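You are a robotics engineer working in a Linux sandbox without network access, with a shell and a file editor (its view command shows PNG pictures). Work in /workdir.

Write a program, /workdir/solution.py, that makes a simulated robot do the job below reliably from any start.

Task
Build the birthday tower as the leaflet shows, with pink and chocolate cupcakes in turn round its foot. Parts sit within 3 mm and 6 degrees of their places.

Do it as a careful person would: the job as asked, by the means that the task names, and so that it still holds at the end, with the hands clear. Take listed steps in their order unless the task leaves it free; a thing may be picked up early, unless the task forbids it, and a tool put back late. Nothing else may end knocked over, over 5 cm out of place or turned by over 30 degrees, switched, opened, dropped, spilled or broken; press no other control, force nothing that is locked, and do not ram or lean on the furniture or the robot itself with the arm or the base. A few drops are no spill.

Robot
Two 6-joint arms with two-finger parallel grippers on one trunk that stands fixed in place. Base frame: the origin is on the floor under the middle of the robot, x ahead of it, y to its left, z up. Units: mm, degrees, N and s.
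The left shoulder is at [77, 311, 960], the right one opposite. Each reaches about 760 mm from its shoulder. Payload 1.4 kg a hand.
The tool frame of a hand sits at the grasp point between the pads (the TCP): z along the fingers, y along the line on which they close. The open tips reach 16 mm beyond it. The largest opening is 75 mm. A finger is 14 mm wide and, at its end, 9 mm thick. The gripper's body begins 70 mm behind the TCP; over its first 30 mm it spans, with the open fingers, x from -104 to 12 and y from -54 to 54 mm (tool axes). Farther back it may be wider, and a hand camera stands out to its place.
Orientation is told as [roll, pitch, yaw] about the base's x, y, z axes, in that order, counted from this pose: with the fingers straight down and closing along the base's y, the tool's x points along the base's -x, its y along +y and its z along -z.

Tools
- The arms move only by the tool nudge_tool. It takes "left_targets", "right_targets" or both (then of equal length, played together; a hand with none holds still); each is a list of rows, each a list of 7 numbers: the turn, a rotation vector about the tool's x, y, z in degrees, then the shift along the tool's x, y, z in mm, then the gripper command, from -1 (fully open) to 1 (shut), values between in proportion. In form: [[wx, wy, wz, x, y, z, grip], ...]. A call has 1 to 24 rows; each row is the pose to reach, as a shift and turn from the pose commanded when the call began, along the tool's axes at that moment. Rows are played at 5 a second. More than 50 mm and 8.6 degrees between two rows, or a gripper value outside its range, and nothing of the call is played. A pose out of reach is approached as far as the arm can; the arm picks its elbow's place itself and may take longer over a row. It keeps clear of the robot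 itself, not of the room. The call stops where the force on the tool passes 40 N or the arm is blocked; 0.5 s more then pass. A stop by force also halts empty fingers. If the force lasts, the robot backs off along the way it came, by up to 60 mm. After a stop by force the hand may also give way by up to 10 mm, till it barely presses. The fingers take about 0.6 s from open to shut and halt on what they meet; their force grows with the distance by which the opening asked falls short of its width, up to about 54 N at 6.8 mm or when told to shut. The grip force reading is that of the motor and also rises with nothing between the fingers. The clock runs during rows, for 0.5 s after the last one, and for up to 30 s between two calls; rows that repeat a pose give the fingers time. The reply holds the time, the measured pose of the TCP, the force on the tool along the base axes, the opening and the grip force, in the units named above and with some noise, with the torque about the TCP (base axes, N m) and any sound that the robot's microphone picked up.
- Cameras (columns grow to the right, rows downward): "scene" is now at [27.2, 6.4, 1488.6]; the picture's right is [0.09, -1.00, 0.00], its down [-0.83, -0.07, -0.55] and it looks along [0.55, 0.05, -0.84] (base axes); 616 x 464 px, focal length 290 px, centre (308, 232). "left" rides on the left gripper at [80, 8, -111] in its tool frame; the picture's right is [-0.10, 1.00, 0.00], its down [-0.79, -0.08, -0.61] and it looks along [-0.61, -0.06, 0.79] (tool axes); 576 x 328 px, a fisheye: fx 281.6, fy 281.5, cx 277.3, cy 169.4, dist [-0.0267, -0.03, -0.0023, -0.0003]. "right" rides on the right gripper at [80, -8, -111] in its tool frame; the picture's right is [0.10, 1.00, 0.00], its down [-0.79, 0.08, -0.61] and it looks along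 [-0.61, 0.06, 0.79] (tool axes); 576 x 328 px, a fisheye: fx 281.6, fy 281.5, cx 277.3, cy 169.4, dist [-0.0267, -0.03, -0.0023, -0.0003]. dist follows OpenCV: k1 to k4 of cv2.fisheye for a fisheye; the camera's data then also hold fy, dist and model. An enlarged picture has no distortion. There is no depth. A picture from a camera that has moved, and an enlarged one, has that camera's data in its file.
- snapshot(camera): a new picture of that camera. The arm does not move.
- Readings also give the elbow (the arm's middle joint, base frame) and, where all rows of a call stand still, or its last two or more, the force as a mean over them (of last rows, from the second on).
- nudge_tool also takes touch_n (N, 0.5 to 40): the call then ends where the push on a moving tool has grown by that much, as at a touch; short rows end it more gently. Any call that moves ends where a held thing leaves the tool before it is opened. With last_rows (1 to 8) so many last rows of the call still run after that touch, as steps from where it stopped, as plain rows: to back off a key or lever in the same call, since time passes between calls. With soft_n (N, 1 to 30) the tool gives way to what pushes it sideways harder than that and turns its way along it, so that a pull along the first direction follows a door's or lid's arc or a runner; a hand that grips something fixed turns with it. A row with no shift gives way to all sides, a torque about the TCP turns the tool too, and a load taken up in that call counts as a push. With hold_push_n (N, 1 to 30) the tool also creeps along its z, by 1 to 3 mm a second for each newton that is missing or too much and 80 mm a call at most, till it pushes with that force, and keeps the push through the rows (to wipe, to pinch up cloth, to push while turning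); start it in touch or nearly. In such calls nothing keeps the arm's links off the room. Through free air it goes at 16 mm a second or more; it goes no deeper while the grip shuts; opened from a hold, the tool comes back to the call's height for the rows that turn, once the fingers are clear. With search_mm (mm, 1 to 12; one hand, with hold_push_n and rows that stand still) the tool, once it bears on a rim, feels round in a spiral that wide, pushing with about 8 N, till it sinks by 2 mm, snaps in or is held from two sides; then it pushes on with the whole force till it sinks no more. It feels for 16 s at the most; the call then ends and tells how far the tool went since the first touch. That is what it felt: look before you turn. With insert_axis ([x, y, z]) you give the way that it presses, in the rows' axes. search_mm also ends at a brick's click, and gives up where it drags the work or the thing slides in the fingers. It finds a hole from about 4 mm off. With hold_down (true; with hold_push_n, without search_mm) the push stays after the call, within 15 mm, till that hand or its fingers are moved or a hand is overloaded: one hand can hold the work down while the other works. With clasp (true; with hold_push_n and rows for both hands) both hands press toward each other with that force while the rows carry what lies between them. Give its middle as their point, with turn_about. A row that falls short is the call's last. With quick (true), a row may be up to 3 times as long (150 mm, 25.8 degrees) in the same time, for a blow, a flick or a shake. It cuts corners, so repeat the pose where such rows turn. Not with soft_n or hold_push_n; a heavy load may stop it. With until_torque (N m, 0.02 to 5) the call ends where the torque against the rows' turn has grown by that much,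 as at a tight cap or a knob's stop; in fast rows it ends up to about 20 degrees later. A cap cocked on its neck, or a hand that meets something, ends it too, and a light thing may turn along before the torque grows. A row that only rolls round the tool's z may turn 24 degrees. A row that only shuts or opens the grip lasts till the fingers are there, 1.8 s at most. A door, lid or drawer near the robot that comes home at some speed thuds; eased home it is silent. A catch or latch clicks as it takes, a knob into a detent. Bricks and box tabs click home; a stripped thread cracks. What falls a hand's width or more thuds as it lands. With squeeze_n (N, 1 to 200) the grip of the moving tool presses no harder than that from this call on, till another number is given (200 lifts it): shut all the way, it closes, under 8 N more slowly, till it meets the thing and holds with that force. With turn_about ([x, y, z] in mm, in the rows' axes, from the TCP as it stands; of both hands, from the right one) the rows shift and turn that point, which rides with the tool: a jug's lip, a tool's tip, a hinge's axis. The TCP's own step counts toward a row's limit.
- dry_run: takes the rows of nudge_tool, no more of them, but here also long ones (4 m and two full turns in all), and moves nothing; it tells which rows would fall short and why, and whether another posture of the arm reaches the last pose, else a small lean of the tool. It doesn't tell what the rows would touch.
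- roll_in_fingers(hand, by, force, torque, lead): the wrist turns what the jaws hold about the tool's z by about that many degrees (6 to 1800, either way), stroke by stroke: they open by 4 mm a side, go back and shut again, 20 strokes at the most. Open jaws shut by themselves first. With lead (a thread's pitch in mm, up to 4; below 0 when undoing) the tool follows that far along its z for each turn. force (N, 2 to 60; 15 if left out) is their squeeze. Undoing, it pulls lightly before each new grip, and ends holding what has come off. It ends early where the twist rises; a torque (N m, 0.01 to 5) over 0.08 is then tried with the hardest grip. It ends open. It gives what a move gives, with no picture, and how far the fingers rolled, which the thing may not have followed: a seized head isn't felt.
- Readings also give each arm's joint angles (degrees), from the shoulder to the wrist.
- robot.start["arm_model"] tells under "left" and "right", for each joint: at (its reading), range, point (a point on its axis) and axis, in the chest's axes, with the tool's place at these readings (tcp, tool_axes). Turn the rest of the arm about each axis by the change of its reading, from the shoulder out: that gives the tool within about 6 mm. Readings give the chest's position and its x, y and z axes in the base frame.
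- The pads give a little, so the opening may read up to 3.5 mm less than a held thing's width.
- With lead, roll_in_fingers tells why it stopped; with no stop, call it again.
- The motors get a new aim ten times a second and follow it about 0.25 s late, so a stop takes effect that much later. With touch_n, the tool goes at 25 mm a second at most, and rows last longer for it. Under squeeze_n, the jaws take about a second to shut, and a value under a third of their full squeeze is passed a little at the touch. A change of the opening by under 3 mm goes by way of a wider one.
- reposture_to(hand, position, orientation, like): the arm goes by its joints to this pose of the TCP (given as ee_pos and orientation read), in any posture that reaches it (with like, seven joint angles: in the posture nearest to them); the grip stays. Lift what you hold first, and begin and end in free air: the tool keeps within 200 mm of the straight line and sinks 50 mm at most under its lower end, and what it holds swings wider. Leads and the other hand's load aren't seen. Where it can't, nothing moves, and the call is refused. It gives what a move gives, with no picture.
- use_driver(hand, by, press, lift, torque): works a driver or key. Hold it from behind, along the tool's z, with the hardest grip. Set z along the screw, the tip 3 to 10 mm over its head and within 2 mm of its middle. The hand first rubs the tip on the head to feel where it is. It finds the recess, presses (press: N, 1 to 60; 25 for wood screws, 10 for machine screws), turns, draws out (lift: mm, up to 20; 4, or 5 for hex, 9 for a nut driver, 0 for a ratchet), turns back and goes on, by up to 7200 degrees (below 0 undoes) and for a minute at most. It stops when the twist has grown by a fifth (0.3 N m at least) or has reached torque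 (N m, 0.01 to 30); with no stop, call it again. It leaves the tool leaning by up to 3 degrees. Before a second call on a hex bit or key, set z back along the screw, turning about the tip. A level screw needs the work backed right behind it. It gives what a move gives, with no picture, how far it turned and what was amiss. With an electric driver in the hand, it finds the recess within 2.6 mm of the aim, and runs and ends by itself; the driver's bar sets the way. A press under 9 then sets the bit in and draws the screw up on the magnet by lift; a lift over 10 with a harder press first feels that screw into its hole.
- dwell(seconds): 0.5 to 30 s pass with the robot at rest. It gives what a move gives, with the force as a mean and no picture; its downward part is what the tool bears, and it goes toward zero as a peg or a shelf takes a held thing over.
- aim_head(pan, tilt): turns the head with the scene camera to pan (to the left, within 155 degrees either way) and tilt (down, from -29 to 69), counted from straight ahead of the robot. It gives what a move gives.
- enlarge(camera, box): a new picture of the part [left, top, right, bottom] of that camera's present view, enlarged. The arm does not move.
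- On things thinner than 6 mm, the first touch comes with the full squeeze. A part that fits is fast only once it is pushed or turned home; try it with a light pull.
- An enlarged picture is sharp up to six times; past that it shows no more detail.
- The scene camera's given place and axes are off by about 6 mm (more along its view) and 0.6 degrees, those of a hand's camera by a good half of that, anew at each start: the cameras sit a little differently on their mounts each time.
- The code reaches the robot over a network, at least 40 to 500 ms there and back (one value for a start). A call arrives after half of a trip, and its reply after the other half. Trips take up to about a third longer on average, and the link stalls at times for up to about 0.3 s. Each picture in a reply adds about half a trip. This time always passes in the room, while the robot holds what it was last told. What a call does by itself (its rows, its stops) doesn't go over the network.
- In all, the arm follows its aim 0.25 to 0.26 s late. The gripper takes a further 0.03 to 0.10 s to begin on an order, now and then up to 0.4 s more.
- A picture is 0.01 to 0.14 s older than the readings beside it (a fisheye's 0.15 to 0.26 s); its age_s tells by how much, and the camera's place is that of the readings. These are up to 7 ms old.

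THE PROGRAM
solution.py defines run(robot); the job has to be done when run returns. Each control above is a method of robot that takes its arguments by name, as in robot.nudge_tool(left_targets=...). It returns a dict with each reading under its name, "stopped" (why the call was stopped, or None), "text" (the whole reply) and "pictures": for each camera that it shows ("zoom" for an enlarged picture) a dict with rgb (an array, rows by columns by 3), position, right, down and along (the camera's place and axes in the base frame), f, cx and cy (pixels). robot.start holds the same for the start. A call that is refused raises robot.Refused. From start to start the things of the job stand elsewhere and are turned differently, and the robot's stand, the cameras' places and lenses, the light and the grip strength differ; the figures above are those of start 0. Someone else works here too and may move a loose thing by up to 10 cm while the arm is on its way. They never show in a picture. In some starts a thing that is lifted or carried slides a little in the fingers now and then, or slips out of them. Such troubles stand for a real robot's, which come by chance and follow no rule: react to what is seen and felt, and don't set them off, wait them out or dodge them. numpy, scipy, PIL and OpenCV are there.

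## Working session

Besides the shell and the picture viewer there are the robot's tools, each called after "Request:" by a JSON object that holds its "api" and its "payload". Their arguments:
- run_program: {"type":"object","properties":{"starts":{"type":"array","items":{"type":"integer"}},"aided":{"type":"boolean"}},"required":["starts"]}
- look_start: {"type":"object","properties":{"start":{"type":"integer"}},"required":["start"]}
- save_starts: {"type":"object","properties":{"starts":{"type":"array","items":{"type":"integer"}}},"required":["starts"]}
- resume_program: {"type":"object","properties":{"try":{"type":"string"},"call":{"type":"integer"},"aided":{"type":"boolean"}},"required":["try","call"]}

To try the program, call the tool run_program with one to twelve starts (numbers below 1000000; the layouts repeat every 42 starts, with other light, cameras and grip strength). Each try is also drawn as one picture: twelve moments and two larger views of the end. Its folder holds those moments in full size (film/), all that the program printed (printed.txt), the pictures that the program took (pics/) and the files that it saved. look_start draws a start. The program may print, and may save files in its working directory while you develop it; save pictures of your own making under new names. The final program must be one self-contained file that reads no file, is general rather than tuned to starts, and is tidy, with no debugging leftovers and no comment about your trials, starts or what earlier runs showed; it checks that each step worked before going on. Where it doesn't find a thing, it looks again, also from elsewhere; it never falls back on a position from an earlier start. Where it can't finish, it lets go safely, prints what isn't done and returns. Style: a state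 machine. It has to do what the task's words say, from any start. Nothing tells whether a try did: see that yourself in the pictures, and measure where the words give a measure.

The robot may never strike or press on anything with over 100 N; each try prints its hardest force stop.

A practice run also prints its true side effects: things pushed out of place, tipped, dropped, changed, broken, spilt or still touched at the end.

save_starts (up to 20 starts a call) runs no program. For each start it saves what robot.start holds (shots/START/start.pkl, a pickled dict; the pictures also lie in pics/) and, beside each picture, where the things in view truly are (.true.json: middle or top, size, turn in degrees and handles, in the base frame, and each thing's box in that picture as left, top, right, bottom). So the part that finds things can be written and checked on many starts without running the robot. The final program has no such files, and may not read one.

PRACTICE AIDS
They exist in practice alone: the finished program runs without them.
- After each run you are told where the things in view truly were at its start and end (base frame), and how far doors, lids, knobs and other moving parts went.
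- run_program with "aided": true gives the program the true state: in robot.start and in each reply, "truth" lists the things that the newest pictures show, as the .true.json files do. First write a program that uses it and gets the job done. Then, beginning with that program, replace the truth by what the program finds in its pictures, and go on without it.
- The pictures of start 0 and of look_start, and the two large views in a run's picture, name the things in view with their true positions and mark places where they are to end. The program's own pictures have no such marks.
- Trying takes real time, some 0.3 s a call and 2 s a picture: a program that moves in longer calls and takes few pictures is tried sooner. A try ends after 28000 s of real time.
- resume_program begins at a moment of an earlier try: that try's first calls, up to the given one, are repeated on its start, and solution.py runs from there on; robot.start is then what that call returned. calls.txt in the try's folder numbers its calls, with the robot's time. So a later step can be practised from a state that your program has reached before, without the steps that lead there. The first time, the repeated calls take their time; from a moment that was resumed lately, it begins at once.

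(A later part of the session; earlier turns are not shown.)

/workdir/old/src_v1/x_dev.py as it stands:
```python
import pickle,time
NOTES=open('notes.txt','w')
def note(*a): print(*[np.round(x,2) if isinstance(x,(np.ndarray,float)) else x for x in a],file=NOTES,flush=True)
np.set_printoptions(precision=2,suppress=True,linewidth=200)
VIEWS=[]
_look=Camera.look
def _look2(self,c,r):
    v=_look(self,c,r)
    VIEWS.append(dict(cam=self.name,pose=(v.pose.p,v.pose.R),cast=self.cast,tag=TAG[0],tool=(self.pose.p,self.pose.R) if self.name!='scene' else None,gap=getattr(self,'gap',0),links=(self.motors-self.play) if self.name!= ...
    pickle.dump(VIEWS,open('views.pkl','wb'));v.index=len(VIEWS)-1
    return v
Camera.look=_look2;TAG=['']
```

```bash
cd /workdir; cat mk.sh; ls -la src; wc -l src/*; cat runs/012_start2/notes.txt; cat src/a_geom.py
```

```text
cd /workdir && cat src/[a-k]_*.py src/x_dev.py $1 > solution.py && python -m py_compile solution.py && python -m pyflakes solution.py 2>/dev/null | grep -v -e redefinition -e experiment
total 120
drwxr-xr-x  2 agent agent  4096 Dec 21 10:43 .
drwxr-xr-x 10 agent agent  4096 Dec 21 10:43 ..
-rw-r--r--  1 agent agent  6653 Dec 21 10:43 a_geom.py
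-rw-r--r--  1 agent agent  9740 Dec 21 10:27 b_view.py
-rw-r--r--  1 agent agent  4168 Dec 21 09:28 base0.py
-rw-r--r--  1 agent agent  9461 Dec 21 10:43 c_models.py
-rw-r--r--  1 agent agent 11927 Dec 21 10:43 d_robot.py
-rw-r--r--  1 agent agent  2550 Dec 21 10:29 e_find.py
-rw-r--r--  1 agent agent  9466 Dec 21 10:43 f_space.py
-rw-r--r--  1 agent agent 20138 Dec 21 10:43 g_job.py
-rw-r--r--  1 agent agent  1812 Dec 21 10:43 x_dev.py
-rw-r--r--  1 agent agent  4376 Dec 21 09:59 x_exp1.py
-rw-r--r--  1 agent agent  1016 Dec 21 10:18 x_exp2.py
-rw-r--r--  1 agent agent  2948 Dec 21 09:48 x_fric.py
-rw-r--r--  1 agent agent   185 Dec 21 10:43 x_skip.py
  167 src/a_geom.py
  184 src/b_view.py
   74 src/base0.py
  194 src/c_models.py
  230 src/d_robot.py
   51 src/e_find.py
  179 src/f_space.py
  386 src/g_job.py
   38 src/x_dev.py
   60 src/x_exp1.py
   14 src/x_exp2.py
   42 src/x_fric.py
    6 src/x_skip.py
 1625 total
0 0 STATE survey
10 5 survey pillar (0.96, array([ 405., -157.,  762.])) (0.95, array([ 409., -205.,  762.])) (0.85, array([ 412., -252.,  762.])) (0.84, array([ 416., -300.,  762.]))
10 5 survey pink cupcake (0.89, array([539., 393., 744.])) (0.84, array([459., 320., 744.])) (0.8, array([616., 391., 744.])) (0.7, array([393., 425., 744.]))
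10 5 survey chocolate cupcake (0.98, array([612., 312., 744.])) (0.95, array([463., 398., 744.])) (0.93, array([365., 303., 744.])) (0.9, array([532., 291., 744.]))
10 5 survey cake (0.69, array([ 572., -218.,  784.]))
10 5 survey candle (0.74, array([ 355., -161.,  762.])) (0.7, array([ 359., -209.,  762.])) (0.69, array([ 363., -257.,  762.])) (0.64, array([ 367., -304.,  762.]))
10 5 STATE choose
10 5 STATE calibrate
12 26 stand left 0.96 [-1.37 -1.3  -3.15 -0.72  0.5   2.79]
15 32 stand left 0.95 [-0.08 -0.7  -0.79 -0.07  0.29  0.05]
17 37 stand left 0.92 [-0.07 -0.4   0.68 -0.1  -0.04  0.09]
19 41 stand left 0.98 [-1.14  0.24  0.3  -0.15  0.14 -0.08]
19 41 [  0.21  -0.22   0.37  -0.41  -0.13  -2.66   2.48   1.31  -4.08   0.17   0.09   0.03   0.     0.     0.     0.     0.     0.     0.     0.     0.     0.     0.     0.    -0.68   0.31  -6.6    0.01  -0.22  -0.04 477.68
  51.16   9.12]
19 41 STATE survey
19 41 SETBACK the left arm finds no clear way
19 41 real 38.27
"""Builds the birthday tower: pillars, cupcakes, cake and candles.

Every thing is found by fitting the outline of its model to a picture. The stand doubles as the
gauge on which each arm learns where its hand truly is. Units are mm, degrees, N and s.
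"""
from dataclasses import dataclass, replace
from itertools import product

import cv2
import numpy as np
from scipy.spatial.transform import Rotation


# ---------------------------------------------------------------- geometry

UP = np.array([0.0, 0.0, 1.0])
FINGERS_DOWN = np.diag([-1.0, 1.0, -1.0])
norm = np.linalg.norm


def rot(vector):
    return cv2.Rodrigues(np.radians(np.asarray(vector, float)))[0]


def rotvec(matrix):
    return Rotation.from_matrix(matrix).as_rotvec(degrees=True)


def wrap(angle, period=360.0):
    return (angle + period / 2) % period - period / 2


def radial(angle):
    """Level unit vectors at the given bearings."""
    a = np.radians(np.asarray(angle, float))
    return np.stack([np.cos(a), np.sin(a), 0 * a], -1)


def bearing(vector):
    return np.degrees(np.arctan2(vector[..., 1], vector[..., 0]))


def lean(heading, pitch, roll=0.0):
    """The hand faces `heading` and its fingers swing forward from straight down by `pitch`."""
    return rot(UP * heading) @ rot([0, -pitch, 0]) @ FINGERS_DOWN @ rot(UP * roll)


class Pose:
    """A rigid placement; `@` chains it with another pose or applies it to points."""

    def __init__(self, p=(0, 0, 0), R=None):
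        self.p = np.array(p, float)
        self.R = np.eye(3) if R is None else np.array(R, float)

    def __matmul__(self, other):
        if isinstance(other, Pose):
            return Pose(self.p + self.R @ other.p, self.R @ other.R)
        return np.asarray(other, float) @ self.R.T + self.p

    def __add__(self, shift):
        return Pose(self.p + shift, self.R)

    def inv(self):
        return Pose(-self.R.T @ self.p, self.R.T)

    def moved(self, step):
        """Shifted by step[:3] and turned about its own origin by step[3:], in outer axes."""
        return Pose(self.p + step[:3], rot(step[3:]) @ self.R)

    def step_to(self, other):
        return np.r_[other.p - self.p, rotvec(other.R @ self.R.T)]

    @property
    def yaw(self):
        return bearing(self.R[:, 0])

    @property
    def tilt(self):
        return np.degrees(np.arccos(np.clip(self.R[2, 2], -1, 1)))


def between(start, goal, shares):
    """Positions and orientations along the straight way from one pose to another."""
    steps = np.outer(shares, start.step_to(goal))
    return start.p + steps[:, :3], Rotation.from_rotvec(steps[:, 3:], degrees=True).as_matrix() @ start.R


def swing(axis):
    """The least rotation that brings this unit vector upright."""
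    across = np.cross(axis, UP)
    return rot(across / (norm(across) + 1e-9) * np.degrees(np.arctan2(norm(across), axis[2])))


def upright(x, y, z, yaw=0.0):
    return Pose([x, y, z], rot(UP * yaw))


class Kinematics:
    """A turning base, three parallel joints and a two-joint wrist."""

    JOINTS = [0, 1, 3, 4, 5, 6]
    HOME = np.array([0.0, 0.0, 90.0, 90.0, 90.0, 0.0])

    def __init__(self, model, chest):
        self.zero = np.array(model['at'])[self.JOINTS]
        self.limits = np.array(model['range'])[self.JOINTS]
        self.points = np.array(model['point'])[self.JOINTS] + chest
        self.axes = np.array(model['axis'])[self.JOINTS]
        self.axes /= norm(self.axes, axis=1)[:, None]
        self.tip = Pose(np.array(model['tcp']) + chest,
                        Rotation.from_matrix(np.array(model['tool_axes']).T).as_matrix())
        # Restate the chain at HOME, where all its axes lie along those of the base.
        self.tip, self.points, axes = self.chain(self.HOME)
        self.tip.R, self.axes, self.zero = np.round(self.tip.R), np.round(axes), self.HOME
        self.base = self.points[0]
        self.points[1:, 1] = self.base[1]
        self.points[4:] = [self.points[5, 0], self.base[1], self.points[4, 2]]
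        self.wrist = self.tip.inv() @ self.points[5]
        self.signs = self.axes[range(6), [2, 1, 1, 1, 0, 2]]

    def chain(self, q):
        """The tool's pose, and a point and the direction of each joint's axis."""
        link, points, axes = Pose(), [], []
        for point, axis, angle in zip(self.points, self.axes, q - self.zero):
            points.append(link @ point)
            axes.append(link.R @ axis)
            turn = rot(axis * angle)
            link = link @ Pose(point - turn @ point, turn)
        return link @ self.tip, np.array(points), np.array(axes)

    def tool(self, q):
        return self.chain(q)[0]

    def solve(self, p, R):
        """Joint angles for arrays of tool poses, and the degrees left to the nearest limit."""
        wrist = p + R @ self.wrist - self.base
        turn = np.arctan2(wrist[..., 1], wrist[..., 0])
        c, s, D = np.cos(turn)[..., None], np.sin(turn)[..., None], R @ self.tip.R.T
        ahead, aside = c * D[..., 0, :] + s * D[..., 1, :], c * D[..., 1, :] - s * D[..., 0, :]
        pitch = np.arctan2(ahead[..., 2], D[..., 2, 2])
        side = -np.arcsin(np.clip(aside[..., 2], -1, 1))
        roll = np.arctan2(aside[..., 0], aside[..., 1])
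        # In the arm's plane a point is the complex number up + 1j * ahead.
        flat = (self.points - self.base) @ [1j, 0, 1]
        upper, fore, hand = np.diff(flat[1:5])
        span = wrist[..., 2] + 1j * norm(wrist[..., :2], axis=-1) - hand * np.exp(1j * pitch) - flat[1]
        cosine = (abs(span) ** 2 - abs(upper) ** 2 - abs(fore) ** 2) / (2 * abs(upper * fore))
        bend = np.degrees(np.arccos(np.clip(cosine, -1, 1)))
        elbow = np.radians(bend) - np.angle(fore / upper)
        shoulder = np.angle(span / (upper + fore * np.exp(1j * elbow)))
        turns = np.stack([turn, shoulder, elbow, pitch - shoulder - elbow, side, roll], -1)
        q = self.zero + self.signs * wrap(np.degrees(turns))
        room = np.minimum(q - self.limits[:, 0], self.limits[:, 1] - q).min(-1)
        return q, np.minimum(room, np.where(cosine < 1, bend - 16, -16 - 100 * (cosine - 1)))

    def wrist_points(self, joints, p, R):
        """The middles of the two bulky wrist motors."""
        turns = (joints - self.zero) * self.signs
        ahead, pitch = radial(turns[..., 0]), np.radians(turns[..., 1:4].sum(-1))[..., None]
        top, back = ahead * np.cos(pitch) - UP * np.sin(pitch), ahead * np.sin(pitch) + UP * np.cos(pitch)
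        wrist = p + R @ self.wrist
        return np.stack([wrist + 55 * top, wrist + norm(self.points[4] - self.points[3]) * back], -2)

    def joints(self, pose):
        return self.solve(pose.p, pose.R)[0]
```

```bash
cd /workdir; cat src/b_view.py src/c_models.py
```

```text
# ---------------------------------------------------------------- pictures

def ramp(value, low, high):
    return np.clip((value - low) / (high - low), 0, 1)


def sample(image, pixels):
    flat = pixels.reshape(-1, 2).astype(np.float32)
    grid = np.resize(flat, (len(flat) // 1024 + 1, 1024, 2))
    values = cv2.remap(image, grid, None, cv2.INTER_LINEAR, borderMode=cv2.BORDER_REPLICATE)
    return values.ravel()[:len(flat)].reshape(pixels.shape[:-1])


def camera_pose(picture):
    axes = np.array([picture['right'], picture['down'], picture['along']]).T
    return Pose(picture['position'], Rotation.from_matrix(axes).as_matrix())


def colour_cast(picture):
    """The mean tint of a wide picture, most of which shows grey furniture and floor."""
    pixels = cv2.blur(picture['rgb'].astype(np.float32), (5, 5))[::4, ::4].reshape(-1, 3)
    pixels = pixels[(pixels.min(1) > 50) & (pixels.max(1) < 240)]
    return np.median(pixels / pixels.mean(1, keepdims=True), 0)


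def to_pixels(lens, points):
    flat = points[..., :2] / np.maximum(points[..., 2:], 1)
    if lens.get('model') == 'fisheye':
        reach = norm(flat, axis=-1, keepdims=True) + 1e-9
        angle = np.arctan(reach)
        flat = flat / reach * angle * np.polyval([*lens['dist'][::-1], 1], angle ** 2)
    return flat * lens['f'] + [lens['cx'] - 0.5, lens['cy'] - 0.5]


class View:
    """A picture from a known place, as maps of lightness, of tints and of the things' colours."""

    CONTRAST = {'light': 0.08, 'blue': 0.04, 'yellow': 0.05, 'rosy': 0.025}

    def __init__(self, picture, pose, cast):
        self.lens, self.pose = picture, pose
        image = cv2.GaussianBlur(picture['rgb'].astype(np.float32), (0, 0), 0.8) / cast
        r, g, b = cv2.split(image)
        mean, red = (r + g + b) / 3, (r - g) / (r + g + 20)
        blue, yellow = (b - r) / (b + r + 20), (g - b) / (g + b + 20)
        rosy = (r + b - 2 * g) / (r + b + 2 * g + 40)
        self.tints = {'light': np.log(mean + 12), 'blue': blue, 'yellow': yellow, 'rosy': rosy}
        self.colours = {
            'any': np.ones_like(mean),
            'cool': ramp(blue, -0.03, 0.02),
            'blue': ramp(blue, 0.06, 0.14),
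            'gold': ramp(yellow, 0.25, 0.38),
            'warm': ramp(-blue, 0.06, 0.12),
            'pink': ramp(rosy, 0.035, 0.07) * ramp(red, 0.05, 0.1) * ramp(yellow, 0.03, -0.01),
            'brown': ramp(red, 0.04, 0.09) * ramp(rosy, 0.0, 0.02) * ramp(yellow, -0.02, 0.02)
                     * ramp(yellow, 0.3, 0.2) * ramp(mean, 130, 95),
            'white': ramp(np.hypot(blue, rosy), 0.17, 0.1) * ramp(mean, 70, 110),
            'dark': ramp(mean, 130, 100) * ramp(abs(blue), 0.3, 0.2),
        }
        self.covered = np.zeros_like(mean)

    def project(self, points):
        return to_pixels(self.lens, (points - self.pose.p) @ self.pose.R)

    def cover(self, points):
        """Marks the hull of these points as hiding whatever lies behind it."""
        hull = cv2.convexHull(np.clip(self.project(points), -4000, 4000).astype(np.int32))
        cv2.fillConvexPoly(self.covered, hull, 1.0)

    def shows(self, pixels):
        height, width = self.covered.shape
        inside = (pixels > 3).all(-1) & (pixels < [width - 4, height - 4]).all(-1)
        return inside & (sample(self.covered, pixels) < 0.5)

    def scale(self, point):
        """Pixels to a millimetre at this point."""
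        return self.lens['f'] / max((point - self.pose.p) @ self.pose.R[:, 2], 60)


class Outline:
    """Points on a model's edges as one camera sees them.

    An edge's style is (tint, sign, colour, roughness): going inward the tint rises (+1), falls
    (-1) or does either (0), just inside lies that colour, and it strays by so many millimetres.
    """

    def __init__(self, view, model, pose):
        edges = model(pose.inv() @ view.pose.p)
        self.view = view
        self.points, along, inward = (np.concatenate([e[i] for e in edges]) for i in (1, 2, 3))
        self.styles = list(dict.fromkeys(e[0] for e in edges))
        self.style = np.repeat([self.styles.index(e[0]) for e in edges], [len(e[1]) for e in edges])
        self.stray = np.maximum(np.array([s[3] for s in self.styles])[self.style] * view.scale(pose.p), 0.7)
        self.pixels = view.project(pose @ self.points)
        self.along = view.project(pose @ (self.points + 0.1 * along)) - self.pixels
        self.along /= norm(self.along, axis=1)[:, None] + 1e-9
        across = self.along[:, ::-1] * [-1, 1]
        inside = view.project(pose @ (self.points + 0.1 * inward)) - self.pixels
        self.normals = across * np.where((across * inside).sum(1) < 0, -1, 1)[:, None]

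    def match(self, clouds, spread):
        """For each placement of its points, the share of the outline with an edge within `spread` px."""
        pixels = self.view.project(clouds)
        shown, met = self.view.shows(pixels), np.zeros(pixels.shape[:2])
        for index, (tint, sign, colour, _) in enumerate(self.styles):
            chosen = self.style == index
            offset = self.normals[chosen] * (spread + self.stray[chosen, None])
            inside, outside = pixels[:, chosen] + offset, pixels[:, chosen] - offset
            rise = (sample(self.view.tints[tint], inside) - sample(self.view.tints[tint], outside)) / View.CONTRAST[tint]
            met[:, chosen] = ramp(sign * rise if sign else abs(rise), 0.4, 1.5) * sample(self.view.colours[colour], inside)
        return (met * shown).sum(1) / np.maximum(shown.sum(1), 0.3 * len(self.points))

    def trace(self, reach):
        """The pixel of the best edge within `reach` px of each point, and its weight."""
        steps = np.arange(-reach - 3, reach + 4.0)
        lines = self.pixels[:, None] + self.normals[:, None] * steps[:, None]
        rise, gate = np.zeros((2, len(lines), len(steps) - 2))
        for index, (tint, sign, colour, _) in enumerate(self.styles):
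            chosen = self.style == index
            profile = sum(sample(self.view.tints[tint], lines[chosen] + side * self.along[chosen, None])
                          for side in (-1.2, 0, 1.2)) / (3 * View.CONTRAST[tint])
            slope = profile[:, 2:] - profile[:, :-2]
            rise[chosen] = sign * slope if sign else abs(slope)
            gate[chosen] = sample(self.view.colours[colour], lines[chosen, 2:] + 1.5 * self.normals[chosen, None])
        peaks = (rise[:, 1:-1] >= rise[:, 2:]) & (rise[:, 1:-1] > rise[:, :-2]) & (gate[:, 1:-1] > 0.3)
        score = peaks * np.sqrt(np.maximum(rise[:, 1:-1], 0)) * np.exp(-(steps[2:-2] / reach) ** 2 / 2)
        row, best = np.arange(len(lines)), score.argmax(1)
        before, top, after = (rise[row, best + k] for k in range(3))
        offset = steps[best + 2] + np.clip((before - after) / 2 / np.minimum(before - 2 * top + after, -1e-9), -0.5, 0.5)
        weight = np.minimum(top, 1) * (top > 0.3) * (score[row, best] > 0) * self.view.shows(self.pixels)
        return self.pixels + self.normals * offset[:, None], weight


class Sighting:
    """A model's pose fitted to a view, held near `prior` by the spreads in `slack`.

    `share` tells how much of the visible outline lies on edges, `information` how firmly the
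    picture alone fixes the pose.
    """

    def __init__(self, view, model, pose, slack, reaches=(8, 5, 3, 2), prior=None):
        prior = prior or pose
        stiffness = np.diag(np.asarray(slack, float) ** -2) if np.ndim(slack) == 1 else np.linalg.inv(slack)
        for reach in reaches:
            outline = Outline(view, model, pose)
            found, strength = outline.trace(max(reach, int(2 * outline.stray.max())))
            for narrowing in 0.7 ** np.arange(4):
                points = pose @ outline.points
                pixels = view.project(points)
                miss = ((found - pixels) * outline.normals).sum(1)
                slope = np.stack([((view.project(points + d) - pixels) * outline.normals).sum(1)
                                  for d in np.eye(3) * 0.01], 1) / 0.01
                slope = np.c_[slope, np.radians(np.cross(points - pose.p, slope))]
                width = np.maximum(outline.stray, 0.45 * reach * narrowing)
                weight = strength * (0.7 / outline.stray) / (1 + (miss / width) ** 2) ** 2
                self.information = slope.T @ (slope * weight[:, None])
                pull = slope.T @ (weight * miss) + stiffness @ pose.step_to(prior)
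                pose = pose.moved(np.linalg.solve(self.information + stiffness, pull))
        self.pose, self.outline, self.miss = pose, outline, miss
        self.met = (abs(miss) < 1.9 * outline.stray) & (strength > 0)
        self.share = self.met.sum() / max(view.shows(outline.pixels).sum(), 0.2 * len(miss))


def grid(reach, step):
    """Level shifts that fill a disc."""
    ticks = np.arange(-(reach // step), reach // step + 1) * step
    shifts = np.stack([*np.meshgrid(ticks, ticks), np.zeros((len(ticks),) * 2)], -1).reshape(-1, 3)
    return shifts[norm(shifts, axis=1) <= reach]


def sweep(view, model, guess, reach, step, turns=(0,), count=3):
    """The poses near a guess, up to `reach` aside, at which the outline matches best."""
    shifts, ranked = grid(reach, step), []
    for turn in turns:
        pose = guess.moved(np.r_[0, 0, 0, UP * turn])
        outline = Outline(view, model, pose)
        scores = outline.match(pose @ outline.points + shifts[:, None], 0.5 * step * view.scale(guess.p) + 0.8)
        for _ in range(count):
            best = scores.argmax()
            ranked.append((scores[best], pose + shifts[best]))
            scores[norm(shifts - shifts[best], axis=1) < 2.5 * step] = 0
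    return [pose for _, pose in sorted(ranked, key=lambda entry: -entry[0])[:count]]


# ---------------------------------------------------------------- the things

TABLE = 740.0
DECK = 762.0            # top of the stand, and of the rack
STAND_RADIUS = 127.2
RINGS = 98.0 * radial(np.arange(8) * 45)        # odd ones are in line with the pegs
PEGS = 45.25 * radial(45 + np.arange(4) * 90)
PEG_HEIGHT = 16.0
PILLAR_HEIGHT = 95.0
PLATE_RADIUS, PLATE_THICKNESS = 75.3, 4.0
RISER = 785.0           # where the cake's plate rests at first
ROSETTES = 28.4 * radial(45 + np.arange(4) * 90)
ROSETTE_HEIGHT = 66.5
ORIGIN = np.zeros(3)


def arc(style, centre, radius, height, angles):
    """A level circle's edge at the given bearings; inward is toward its middle."""
    out = radial(angles).reshape(-1, 3)
    return style, centre + out * radius + UP * height, np.cross(UP, out), -out


def flanks(style, eye, centre, lower, upper, count):
    """Both side edges of a cone that runs between two (radius, height) pairs."""
    (r0, z0), (r1, z1) = lower, upper
    sight = eye - centre
    facing = (r0 + (r1 - r0) * (sight[2] - z0) / (z1 - z0)) / max(norm(sight[:2]), 1)
    out = radial(bearing(sight) + np.degrees(np.arccos(np.clip(facing, -1, 1))) * np.repeat([-1, 1], count))
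    share = np.tile((np.arange(count) + 0.5) / count, 2)[:, None]
    along = out * (r1 - r0) + UP * (z1 - z0)
    return style, centre + out * r0 + UP * z0 + along * share, along / norm(along[0]), -out


def facing(eye, half, count):
    """Bearings on the side of a circle that is turned to the eye."""
    return bearing(eye) + np.linspace(-half, half, count)


def band(style, eye, radius, height, inward, count, half=55):
    """The near side of a level circle, as an edge whose inward is up (+1) or down (-1)."""
    _, points, along, _ = arc(style, ORIGIN, radius, height, facing(eye, half, count))
    return style, points, along, np.tile(UP * inward, (count, 1))


def silhouette(style, eye, profile, angles):
    """The outline of a rounded solid given by (radius, height) circles; angle 0 is its top."""
    radii, heights = np.array(profile, float).T
    side, a = np.cross(UP, radial(bearing(eye))), np.radians(angles)[:, None]
    points = UP * heights.mean() + 0 * a
    for _ in range(2):
        sight = (eye - points) / norm(eye - points, axis=1)[:, None]
        top = np.cross(sight, side)
        out = top * np.cos(a) + np.cross(top, sight) * np.sin(a)
        best = (norm(out[:, :2], axis=1)[:, None] * radii + out[:, 2:] * heights).argmax(1)
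        points = radial(bearing(out)) * radii[best, None] + UP * heights[best, None]
    return style, points, np.cross(out, sight), -out


def stand_model(eye):
    lit = 'light', 1, 'cool', 0
    angles = np.arange(0, 360, 3.0)
    toward = radial(angles) @ eye
    edges = [arc(('blue', 1, 'blue', 0), ORIGIN, STAND_RADIUS, -0.3, angles[toward < 118]),
             arc(('blue', 1, 'blue', 0), ORIGIN, STAND_RADIUS, -2.3, angles[toward > 132])]
    angles = np.arange(0, 360, 10.0)
    for ring in RINGS:
        toward = radial(angles) @ (eye - ring)
        edges += [arc(lit, ring, 24.0, 5.2, angles[toward - 23 > 0.3 * eye[2]]),
                  arc(lit, ring, 19.3, 0.0, angles[18 - toward > 0.3 * eye[2]])]
    for peg in PEGS:
        edges += [flanks(('light', -1, 'cool', 0), eye, peg, (4.3, 1), (4.3, 11.5), 7),
                  arc(lit, peg, 2.35, PEG_HEIGHT, bearing(eye - peg) + np.linspace(-80, 80, 7))]
    return edges


def pillar_model(eye):
    side = 'yellow', 1, 'any', 0.4
    edges = [flanks(side, eye, ORIGIN, (9, 14), (9, 82), 14),
             flanks(side, eye, ORIGIN, (10.4, 0.5), (10.4, 6), 2),
             flanks(side, eye, ORIGIN, (10.4, 89), (10.4, 94), 2)]
    for height, outward in ((0, -1), (PILLAR_HEIGHT, 1)):
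        if (eye[2] - height) * outward > 0.15 * norm(eye):
            edges += [arc(('light', 0, 'any', 0.2), ORIGIN, 10.45, height, facing(eye, 165, 18)),
                      arc(('light', -1, 'any', 0.2), ORIGIN, 6.0, height, facing(eye, 120, 9))]
        else:
            edges.append(band(('yellow', 1, 'warm', 0.25), eye, 10.45, height, -outward, 12))
    return edges


def candle_model(eye):
    stripe, holder = ('blue', 1, 'blue', 0.15), ('yellow', -1, 'white', 0.25)
    heights = 8.4 + 7.18 * np.arange(8)
    edges = [flanks(('blue', 1, 'cool', 0.2), eye, ORIGIN, (4, low), (4, low + 5.5), 3) for low in heights[::2]]
    edges += [band(stripe, eye, 4, heights[k], (-1) ** k, 5) for k in range(7)]
    return edges + [flanks(holder, eye, ORIGIN, (7, 2), (7, 8), 3), band(('light', 0, 'any', 0.25), eye, 6.1, 0, 1, 5)]


def wrapper(style, eye, count):
    return [flanks(style, eye, ORIGIN, (17.5, 1), (22.5, 21), count), band(style, eye, 17.3, 0, 1, 2 * count)]


def pink_model(eye):
    return wrapper(('blue', 0, 'any', 0.6), eye, 4) + [
        band(('blue', -1, 'warm', 0.35), eye, 22.5, 22.6, 1, 26, 95),
        silhouette(('rosy', 1, 'pink', 1.3), eye, [(17.8, 32), (15.5, 40.3), (9, 47.2)], np.arange(0, 360, 13.0))]


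def chocolate_model(eye):
    return wrapper(('light', -1, 'dark', 0.45), eye, 6) + [
        band(('light', 1, 'dark', 0.5), eye, 22.5, 22.6, 1, 8),
        silhouette(('light', -1, 'dark', 1.0), eye, [(22.6, 23), (21, 28), (15.6, 40.6), (8.9, 47.4)],
                   np.arange(-100, 101, 8.0))]


def cake_model(eye):
    rim, angles = ('light', 0, 'white', 0.3), np.arange(0, 360, 5.0)
    toward = radial(angles) @ eye
    edges = [band(rim, eye, PLATE_RADIUS, 0, 1, 24, 60),
             flanks(('yellow', 1, 'any', 0.3), eye, ORIGIN, (50, 16), (50, 38), 8),
             silhouette(('light', -1, 'dark', 0.6), eye, [(52.7, 55), (50, 60.5)], np.arange(-85, 86, 6.0))]
    if eye[2] < 80:
        return edges + [band(rim, eye, PLATE_RADIUS, PLATE_THICKNESS, -1, 24, 60)] + [
            flanks(('light', 0, 'any', 0.3), eye, peg, (4.3, -1), (4.3, -7), 4) for peg in PEGS]
    edges += [arc(rim, ORIGIN, PLATE_RADIUS, PLATE_THICKNESS, angles[abs(toward) < 0.3 * norm(eye[:2])]),
              band(('rosy', 1, 'pink', 0.8), eye, 56.3, 5.5, 1, 16, 75)]
    for rosette in ROSETTES:
        edges += [arc(('rosy', 1, 'pink', 0.6), rosette, 10.1, 63.5, np.arange(0, 360, 24)),
                  arc(('light', -1, 'any', 0.4), rosette, 3.6, ROSETTE_HEIGHT, np.arange(0, 360, 40))]
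    return edges


def fingers_model(gap):
    """The outline of both fingertips in the tool's frame, as the hand's camera sees it."""
    def model(_):
        edges, share = [], np.linspace(0.1, 0.9, 8)[:, None]
        for side in (-1, 1):
            corners = FINGERTIP * [1, side, 1] + [0, side * gap / 2, 0]
            for start, end in zip(corners, corners[1:]):
                points = start + share * (end - start)
                along = np.tile((end - start) / norm(end - start), (len(share), 1))
                edges.append((('light', -1, 'dark', 0), points, along, corners.mean(0) - points))
        return edges
    return model


FINGERTIP = np.array([[-11.0, -0.4, 3.7], [-2.0, -0.2, 14.7], [5.0, 0.3, 16.7], [5.0, 3.7, 16.7], [5.0, 6.5, 0.7]])
FINGER_HULL = np.array([[7, -1, 18], [7, 6, 18], [-7, -1, 18], [7, 35, -48], [-95, -1, -48], [7, -1, -70]])


@dataclass(eq=False)
class Kind:
    """A sort of part, round about its z axis, with its origin where it bears on its seat."""
    name: str
    hand: str
    model: object
    bodies: list            # (radius, bottom, top) of the cylinders that enclose it
    colour: str
    marks: np.ndarray       # points that show its colour
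    rest: float             # the height at which it stands at first
    seats: np.ndarray       # its places on the stand, or on the cake
    plunge: float           # how far it sinks into a seat
    waist: float            # the height at which it is gripped
    width: float
    squeeze: float
    pitch: float = 0.0      # the lean of the hand that suits it best

    @property
    def radius(self):
        return max(body[0] for body in self.bodies)

    @property
    def middle(self):
        return UP * self.bodies[-1][2] / 2

    def hull(self, pose):
        return pose @ np.concatenate([radius * radial(np.arange(0, 360, 30)) + UP * height
                                      for radius, *ends in self.bodies for height in ends])


ICING = np.r_[9 * radial(np.arange(0, 360, 60)) + UP * 39, [UP * 45]]
PILLAR = Kind('pillar', 'right', pillar_model, [(10.5, 0, PILLAR_HEIGHT)], 'gold', np.outer(np.arange(6, 70, 9), UP),
              rest=DECK, seats=PEGS, plunge=PEG_HEIGHT, waist=66, width=18, squeeze=30, pitch=30)
PINK = Kind('pink cupcake', 'left', pink_model, [(19, 0, 9), (23, 9, 31), (18, 31, 43), (11, 43, 51)], 'pink', ICING,
            rest=TABLE + 4, seats=RINGS[::2], plunge=5.2, waist=22, width=45, squeeze=12, pitch=25)
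CHOCOLATE = replace(PINK, name='chocolate cupcake', model=chocolate_model, colour='brown',
                    marks=np.r_[ICING, ICING - UP * 15], seats=RINGS[1::2])
CAKE = Kind('cake', 'right', cake_model, [(50, -11, 0), (PLATE_RADIUS, 0, 4), (57, 4, 11), (53, 11, 62), (39, 62, 67)],
            'brown', 45 * radial(np.arange(0, 360, 30)) + UP * 60,
            rest=RISER, seats=UP[None] * PILLAR_HEIGHT, plunge=11, waist=2, width=PLATE_THICKNESS, squeeze=200)
CANDLE = Kind('candle', 'right', candle_model, [(2, -17, 0), (7, 0, 9), (4, 9, 66)], 'blue', np.outer(np.arange(6, 56, 3.6), UP),
              rest=DECK, seats=ROSETTES + UP * ROSETTE_HEIGHT, plunge=17, waist=40, width=8, squeeze=20, pitch=32)
STEPS = [PILLAR, PINK, CHOCOLATE, CAKE, CANDLE]
```

```bash
cd /workdir; cat src/d_robot.py src/e_find.py
```

```text
# ---------------------------------------------------------------- cameras and arms

class Setback(Exception):
    """A step didn't work as planned; it may be tried again."""


class Gauge:
    """A Kalman filter over the errors of the joints and camera mounts, and the stand's place."""

    JOINTS = {'left': slice(0, 6), 'right': slice(12, 18)}
    MOUNTS = {'left': slice(6, 12), 'right': slice(18, 24), 'scene': slice(24, 30)}
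    STAND = slice(30, 33)
    JOINT_SCATTER = 0.08

    def __init__(self):
        arm = [1.5, 1.5, 1.5, 3, 3, 3, 2.2, 2.2, 4, 0.3, 0.3, 0.3]
        self.state = np.zeros(33)
        self.spread = np.diag(np.square(arm + arm + [5, 5, 9, 0.6, 0.6, 0.6] + [100, 100, 45]))

    def stand(self, state=None):
        x, y, yaw = (self.state if state is None else state)[self.STAND]
        return upright(x, y, DECK, yaw)

    def shift_stand(self, pose, doubt):
        self.state[self.STAND] = [*pose.p[:2], pose.yaw]
        self.spread[self.STAND, self.STAND] += np.eye(3) * doubt ** 2

    def learn(self, misfit, information, joints=None):
        """Takes in one sighting; misfit(state) is the step from the expected pose to the seen one."""
        state = self.state
        for _ in range(3):
            miss = misfit(state)
            slope = np.array([miss - misfit(state + d) for d in np.eye(33) * 1e-3]).T / 1e-3
            noise = np.linalg.inv(information + np.eye(6) * 1e-4) + np.diag([0.2] * 3 + [0.05] * 3) ** 2
            if joints:
                noise += slope[:, joints] @ slope[:, joints].T * self.JOINT_SCATTER ** 2
            gain = self.spread @ slope.T @ np.linalg.inv(slope @ self.spread @ slope.T + noise)
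            state = self.state + gain @ (miss + slope @ (state - self.state))
        self.state, self.spread = state, self.spread - gain @ slope @ self.spread
        if joints:
            self.spread[joints, joints] += np.eye(6) * 0.02 ** 2


class Camera:
    NARROWEST = 110     # pixels that an enlarged picture spans at the least

    def __init__(self, robot, gauge, name, picture):
        self.robot, self.gauge, self.name = robot, gauge, name
        self.lens, self.cast = picture, colour_cast(picture)
        self.mount = camera_pose(picture)

    def eye(self, state=None):
        errors = (self.gauge.state if state is None else state)[Gauge.MOUNTS[self.name]]
        return self.mount @ Pose().moved(errors)

    def look(self, centres, radius):
        """An enlarged view of the balls of this radius round the given points."""
        points = np.reshape(centres, (-1, 1, 3)) + radius * np.r_[np.eye(3), -np.eye(3)]
        pixels = to_pixels(self.lens, self.eye().inv() @ points.reshape(-1, 3))
        frame = np.array(self.lens['rgb'].shape[1::-1])
        low, high = np.clip([pixels.min(0), pixels.max(0)], 0, frame)
        size = np.minimum(np.clip((high - low).max(), self.NARROWEST, 420), frame)
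        corner = np.clip((low + high - size) / 2, 0, frame - size)
        reply = self.robot.enlarge(camera=self.name, box=[int(v) for v in (*corner, *(corner + size))])
        return View(reply['pictures']['zoom'], self.eye(), self.cast)

    def panorama(self):
        """The whole table in one sharp view, stitched from enlargements of evened brightness."""
        tile = np.array(self.lens['rgb'].shape[1::-1]) // 4
        corner = (to_pixels(self.lens, self.eye().inv() @ [480, -30, TABLE + 30]) - tile * [1.5, 1]).astype(int)
        boxes = [np.r_[corner + tile * [i, j], corner + tile * [i + 1, j + 1]] for j in range(2) for i in range(3)]
        pictures = [self.robot.enlarge(camera=self.name, box=box.tolist())['pictures']['zoom'] for box in boxes]
        tiles = [picture['rgb'] + 1.0 for picture in pictures]
        for k in (0, 2, 3, 4, 5):
            seam = tiles[k - 3][-1] / tiles[k][0] if k > 2 else tiles[1][:, -(k > 0)] / tiles[k][:, -(k == 0)]
            tiles[k] *= np.median(seam)
        rgb = np.vstack([np.hstack(tiles[:3]), np.hstack(tiles[3:])])
        return View({**pictures[0], 'rgb': rgb}, self.eye(), self.cast)

    def learn_stand(self, sighting):
        seen = sighting.outline.view.pose.inv() @ sighting.pose
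        self.gauge.learn(lambda state: self.gauge.stand(state).step_to(self.eye(state) @ seen),
                         sighting.information, Gauge.JOINTS.get(self.name))


class Arm(Camera):
    """An arm with its camera. Poses are true ones: joint errors and friction are made up for."""

    FRICTION = np.array([0.24, 0.72, 0.62, 0.5, 0.45, 0.33])    # degrees that a moving joint trails
    BACKLASH = np.array([0.13, 0.05, 0.05, 0.07, 0.03, 0.07])
    GIVE = np.degrees(1e-3 / np.array([80.0, 80, 80, 10, 10, 10]))    # degrees per N mm
    OPENING = 75.0
    NARROWEST = 300

    def __init__(self, robot, gauge, name):
        super().__init__(robot, gauge, name, robot.start['pictures'][name])
        self.kinematics = Kinematics(robot.start['arm_model'][name], np.array(robot.start['chest position']))
        self.motors, self.play, self.sag = None, np.zeros(6), np.zeros(6)
        self.grip, self.load, self.calibrated = -1.0, None, False
        self.read(robot.start)
        self.command = self.reading
        self.mount = self.reading.inv() @ self.mount

    def read(self, reply):
        turn = Rotation.from_euler('xyz', reply[self.name + '_orientation'], degrees=True).as_matrix()
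        self.reading = Pose(reply[self.name + '_ee_pos'], turn @ FINGERS_DOWN)
        self.gap = reply[self.name + '_finger_gap']
        motors = self.kinematics.joints(self.reading)
        if self.motors is not None:
            self.play = np.clip(self.play + motors - self.motors, -self.BACKLASH, self.BACKLASH)
        self.motors = motors

    def joints(self, state=None):
        return self.motors - self.play + (self.gauge.state if state is None else state)[Gauge.JOINTS[self.name]]

    @property
    def pose(self):
        return self.kinematics.tool(self.joints())

    def eye(self, state=None):
        return self.kinematics.tool(self.joints(state)) @ super().eye(state)

    def look(self, centres, radius):
        view = super().look(centres, radius)
        for side in (-1, 1):
            view.cover(self.pose @ ((FINGER_HULL + [0, self.gap / 2, 0]) * [1, side, 1]))
        return view

    def learn_fingers(self):
        """Finds where the camera sits from the open fingertips; False if they don't stand out."""
        model, tool = fingers_model(self.gap), self.pose
        view = super().look(tool @ [[0, -40, 10], [0, 40, 10]], 18)
        outline = Outline(view, model, tool)
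        shifts = (grid(9, 1) + UP * np.arange(-12, 13, 3)[:, None, None]).reshape(-1, 3) @ view.pose.R.T
        guess = tool + shifts[outline.match(tool @ outline.points + shifts[:, None], 3).argmax()]
        sighting = Sighting(view, model, guess, [5, 5, 5, 0.3, 0.3, 0.3], (6, 4, 3), tool)
        if sighting.share < 0.6:
            return False
        seen = view.pose.inv() @ sighting.pose
        self.gauge.learn(lambda state: tool.step_to(tool @ Camera.eye(self, state) @ seen), sighting.information)
        return True

    def droop(self, joints):
        """How far the joints give under the carried load, which is (weight, place in the tool)."""
        if self.load is None:
            return np.zeros(6)
        tool, points, axes = self.kinematics.chain(joints)
        return self.GIVE * (np.cross(axes, tool @ self.load[1] - points) @ UP) * -self.load[0]

    def send(self, aims, **options):
        """Plays a list of commanded joint angles, in rows short enough for the robot."""
        poses, last = [], self.command
        for aim in aims:
            step = last.step_to(self.kinematics.tool(aim))
            count = int(max(norm(step[:3]) / 48, norm(step[3:]) / 8.3)) + 1
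            poses += [last.moved(step * (k + 1) / count) for k in range(count)]
            last = poses[-1]
        for first in range(0, len(poses), 24):
            batch = poses[first:first + 24]
            moves = [self.command.inv() @ pose for pose in batch]
            rows = [[*map(float, rotvec(m.R)), *map(float, m.p), float(self.grip)] for m in moves]
            reply = self.robot.nudge_tool(**{self.name + '_targets': rows}, **options)
            self.read(reply)
            self.command = self.reading if reply['stopped'] else batch[-1]
            if reply['stopped']:
                raise Setback(f"the {self.name} arm was stopped: {reply['stopped']}")

    def follow(self, path, free=True):
        """Runs through true joint angles, leading each joint by its friction the way it moves."""
        start = self.joints()
        anchor, way, aims = start.copy(), np.zeros(6), []
        for index, joints in enumerate(path):
            ahead = path[min(index + 1, len(path) - 1)]
            moving = abs(ahead - anchor) > 0.06
            way[moving], anchor[moving] = np.sign(ahead - anchor)[moving], ahead[moving]
            lead = self.sag + self.droop(joints)
            if not index:
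                aims.append(self.motors + lead + 0.8 * self.FRICTION * way)
            travel = joints - start - self.play + (self.BACKLASH + self.FRICTION) * way
            aims.append(self.motors + lead + travel * abs(way))
        self.send(aims)
        if free:
            self.sag += 0.5 * abs(way) * (aims[-1] - self.motors - lead - self.FRICTION * way)

    def move(self, *goals, speed=180.0, free=True):
        """Goes through these poses in straight, eased moves."""
        path, start = [], self.pose
        for goal in goals:
            step = start.step_to(goal)
            seconds = max(norm(step[:3]) / speed, norm(step[3:]) / 28)
            if seconds > 0.004 or goal is goals[-1]:
                ticks = np.linspace(0, 1, int(5 * seconds) + 3)[1:]
                joints, room = self.kinematics.solve(*between(start, goal, ticks ** 2 * (3 - 2 * ticks)))
                if room.min() < -8:
                    raise Setback(f'the {self.name} arm cannot reach there')
                path, start = path + list(joints), goal
        self.follow(path, free)

    def settle(self, goal, point=ORIGIN, tolerance=0.8, tries=7):
        """Brings a point of the tool to its goal, moving the few joints that do it most surely."""
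        weights = np.array([1, 1, 0.6, 0.8, 0.8, 0.4])
        for _ in range(tries):
            tool, points, axes = self.kinematics.chain(self.joints())
            miss = weights * np.r_[goal @ point - tool @ point, tool.step_to(goal)[3:]]
            if norm(miss[:3]) < tolerance and norm(miss[3:]) < 0.9:
                return
            slope = weights[:, None] * np.c_[np.radians(np.cross(axes, tool @ point - points)), axes].T
            options = []
            for subset in range(1, 64):
                used = slope * (subset >> np.arange(6) & 1)
                turn = np.linalg.lstsq(used, miss, rcond=None)[0]
                cost = ((miss - used @ turn) ** 2).sum() + ((0.1 * used) ** 2).sum() + 0.05 * turn @ turn
                options.append((cost, turn))
            turn = min(options, key=lambda option: option[0])[1]
            count = int(abs(turn).max() / 0.5) + 2
            self.follow(self.joints() + turn * np.arange(1, count + 1)[:, None] / count)

    def set_gap(self, gap, squeeze=200):
        self.grip = 1 - 2 * gap / self.OPENING
        self.send([self.motors + self.sag + self.droop(self.joints())] * 4, squeeze_n=squeeze)

    def rehome(self, pose):
        """Goes to a pose in free air by an absolute command, from which later rows are counted."""
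        joints = self.kinematics.joints(pose)
        angles = Rotation.from_matrix(pose.R @ FINGERS_DOWN).as_euler('xyz', degrees=True)
        self.read(self.robot.reposture_to(hand=self.name, position=pose.p.tolist(), orientation=angles.tolist(),
                                          like=np.insert(joints, 2, 0).tolist()))
        self.command, self.sag = pose, np.zeros(6)


# ---------------------------------------------------------------- finding things

STANDING = [8, 8, 1.0, 0.2, 0.2, 10]        # slack of a thing that stands on a known level
WORKSPACE = grid(640, 4) + [500, -30, 0]
WORKSPACE = WORKSPACE[abs(WORKSPACE[:, 0] - 500) < 290]


def peaks(places, scores, least, apart, count=12):
    """Indices of the best places that lie some way from each other."""
    scores, chosen = scores.copy(), []
    while len(chosen) < count and (scores > least).any():
        chosen.append(scores.argmax())
        scores[norm(places - places[chosen[-1]], axis=1) < apart] = 0
    return chosen


def colour_share(view, colour, places, marks):
    pixels = view.project(places[:, None] + marks)
    return (sample(view.colours[colour], pixels) * view.shows(pixels)).mean(1)


def best_sighting(view, model, guesses, slack, reaches=(8, 5, 3, 2)):
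    return max((Sighting(view, model, guess, slack, reaches) for guess in guesses), key=lambda s: s.share)


def spot(view, kind, places):
    """Sightings of the parts of a kind that stand upright near any of these places, best first."""
    found, turns = [], range(0, 90, 9) if kind is CAKE else (0,)
    scores = colour_share(view, kind.colour, places, kind.marks)
    places, scores = places[scores > 0.2], scores[scores > 0.2]
    scores -= colour_share(view, kind.colour, places, kind.middle + (1.5 * kind.radius + 8) * radial(np.arange(0, 360, 30)))
    for index in peaks(places, scores, 0.15, max(kind.radius, 12)):
        guesses = sweep(view, kind.model, Pose(places[index]), 9 + 0.25 * kind.radius, 2, turns, 2)
        found.append(best_sighting(view, kind.model, guesses, STANDING))
    kept = []
    for sighting in sorted(found, key=lambda s: -s.share):
        if sighting.share > 0.5 and all(norm(sighting.pose.p - s.pose.p) > max(1.8 * kind.radius, 18) for s in kept):
            kept.append(sighting)
    return kept


def spot_stand(view):
    """The stand anywhere on the table, or None."""
    places, ring = WORKSPACE + UP * DECK, radial(np.arange(0, 360, 15))
    scores = colour_share(view, 'blue', places, 122 * ring) - colour_share(view, 'blue', places, 140 * ring)
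    guesses = [guess for index in peaks(places, scores, 0.3, 100, 2) for yaw in (0, 45)
               for guess in sweep(view, stand_model, upright(*places[index], yaw), 8, 2, range(0, 45, 3), 1)]
    sighting = guesses and best_sighting(view, stand_model, guesses, [20, 20, 10, 0.7, 0.7, 10], (8, 6, 4, 3, 2))
    return sighting if sighting and sighting.share > 0.5 else None
```

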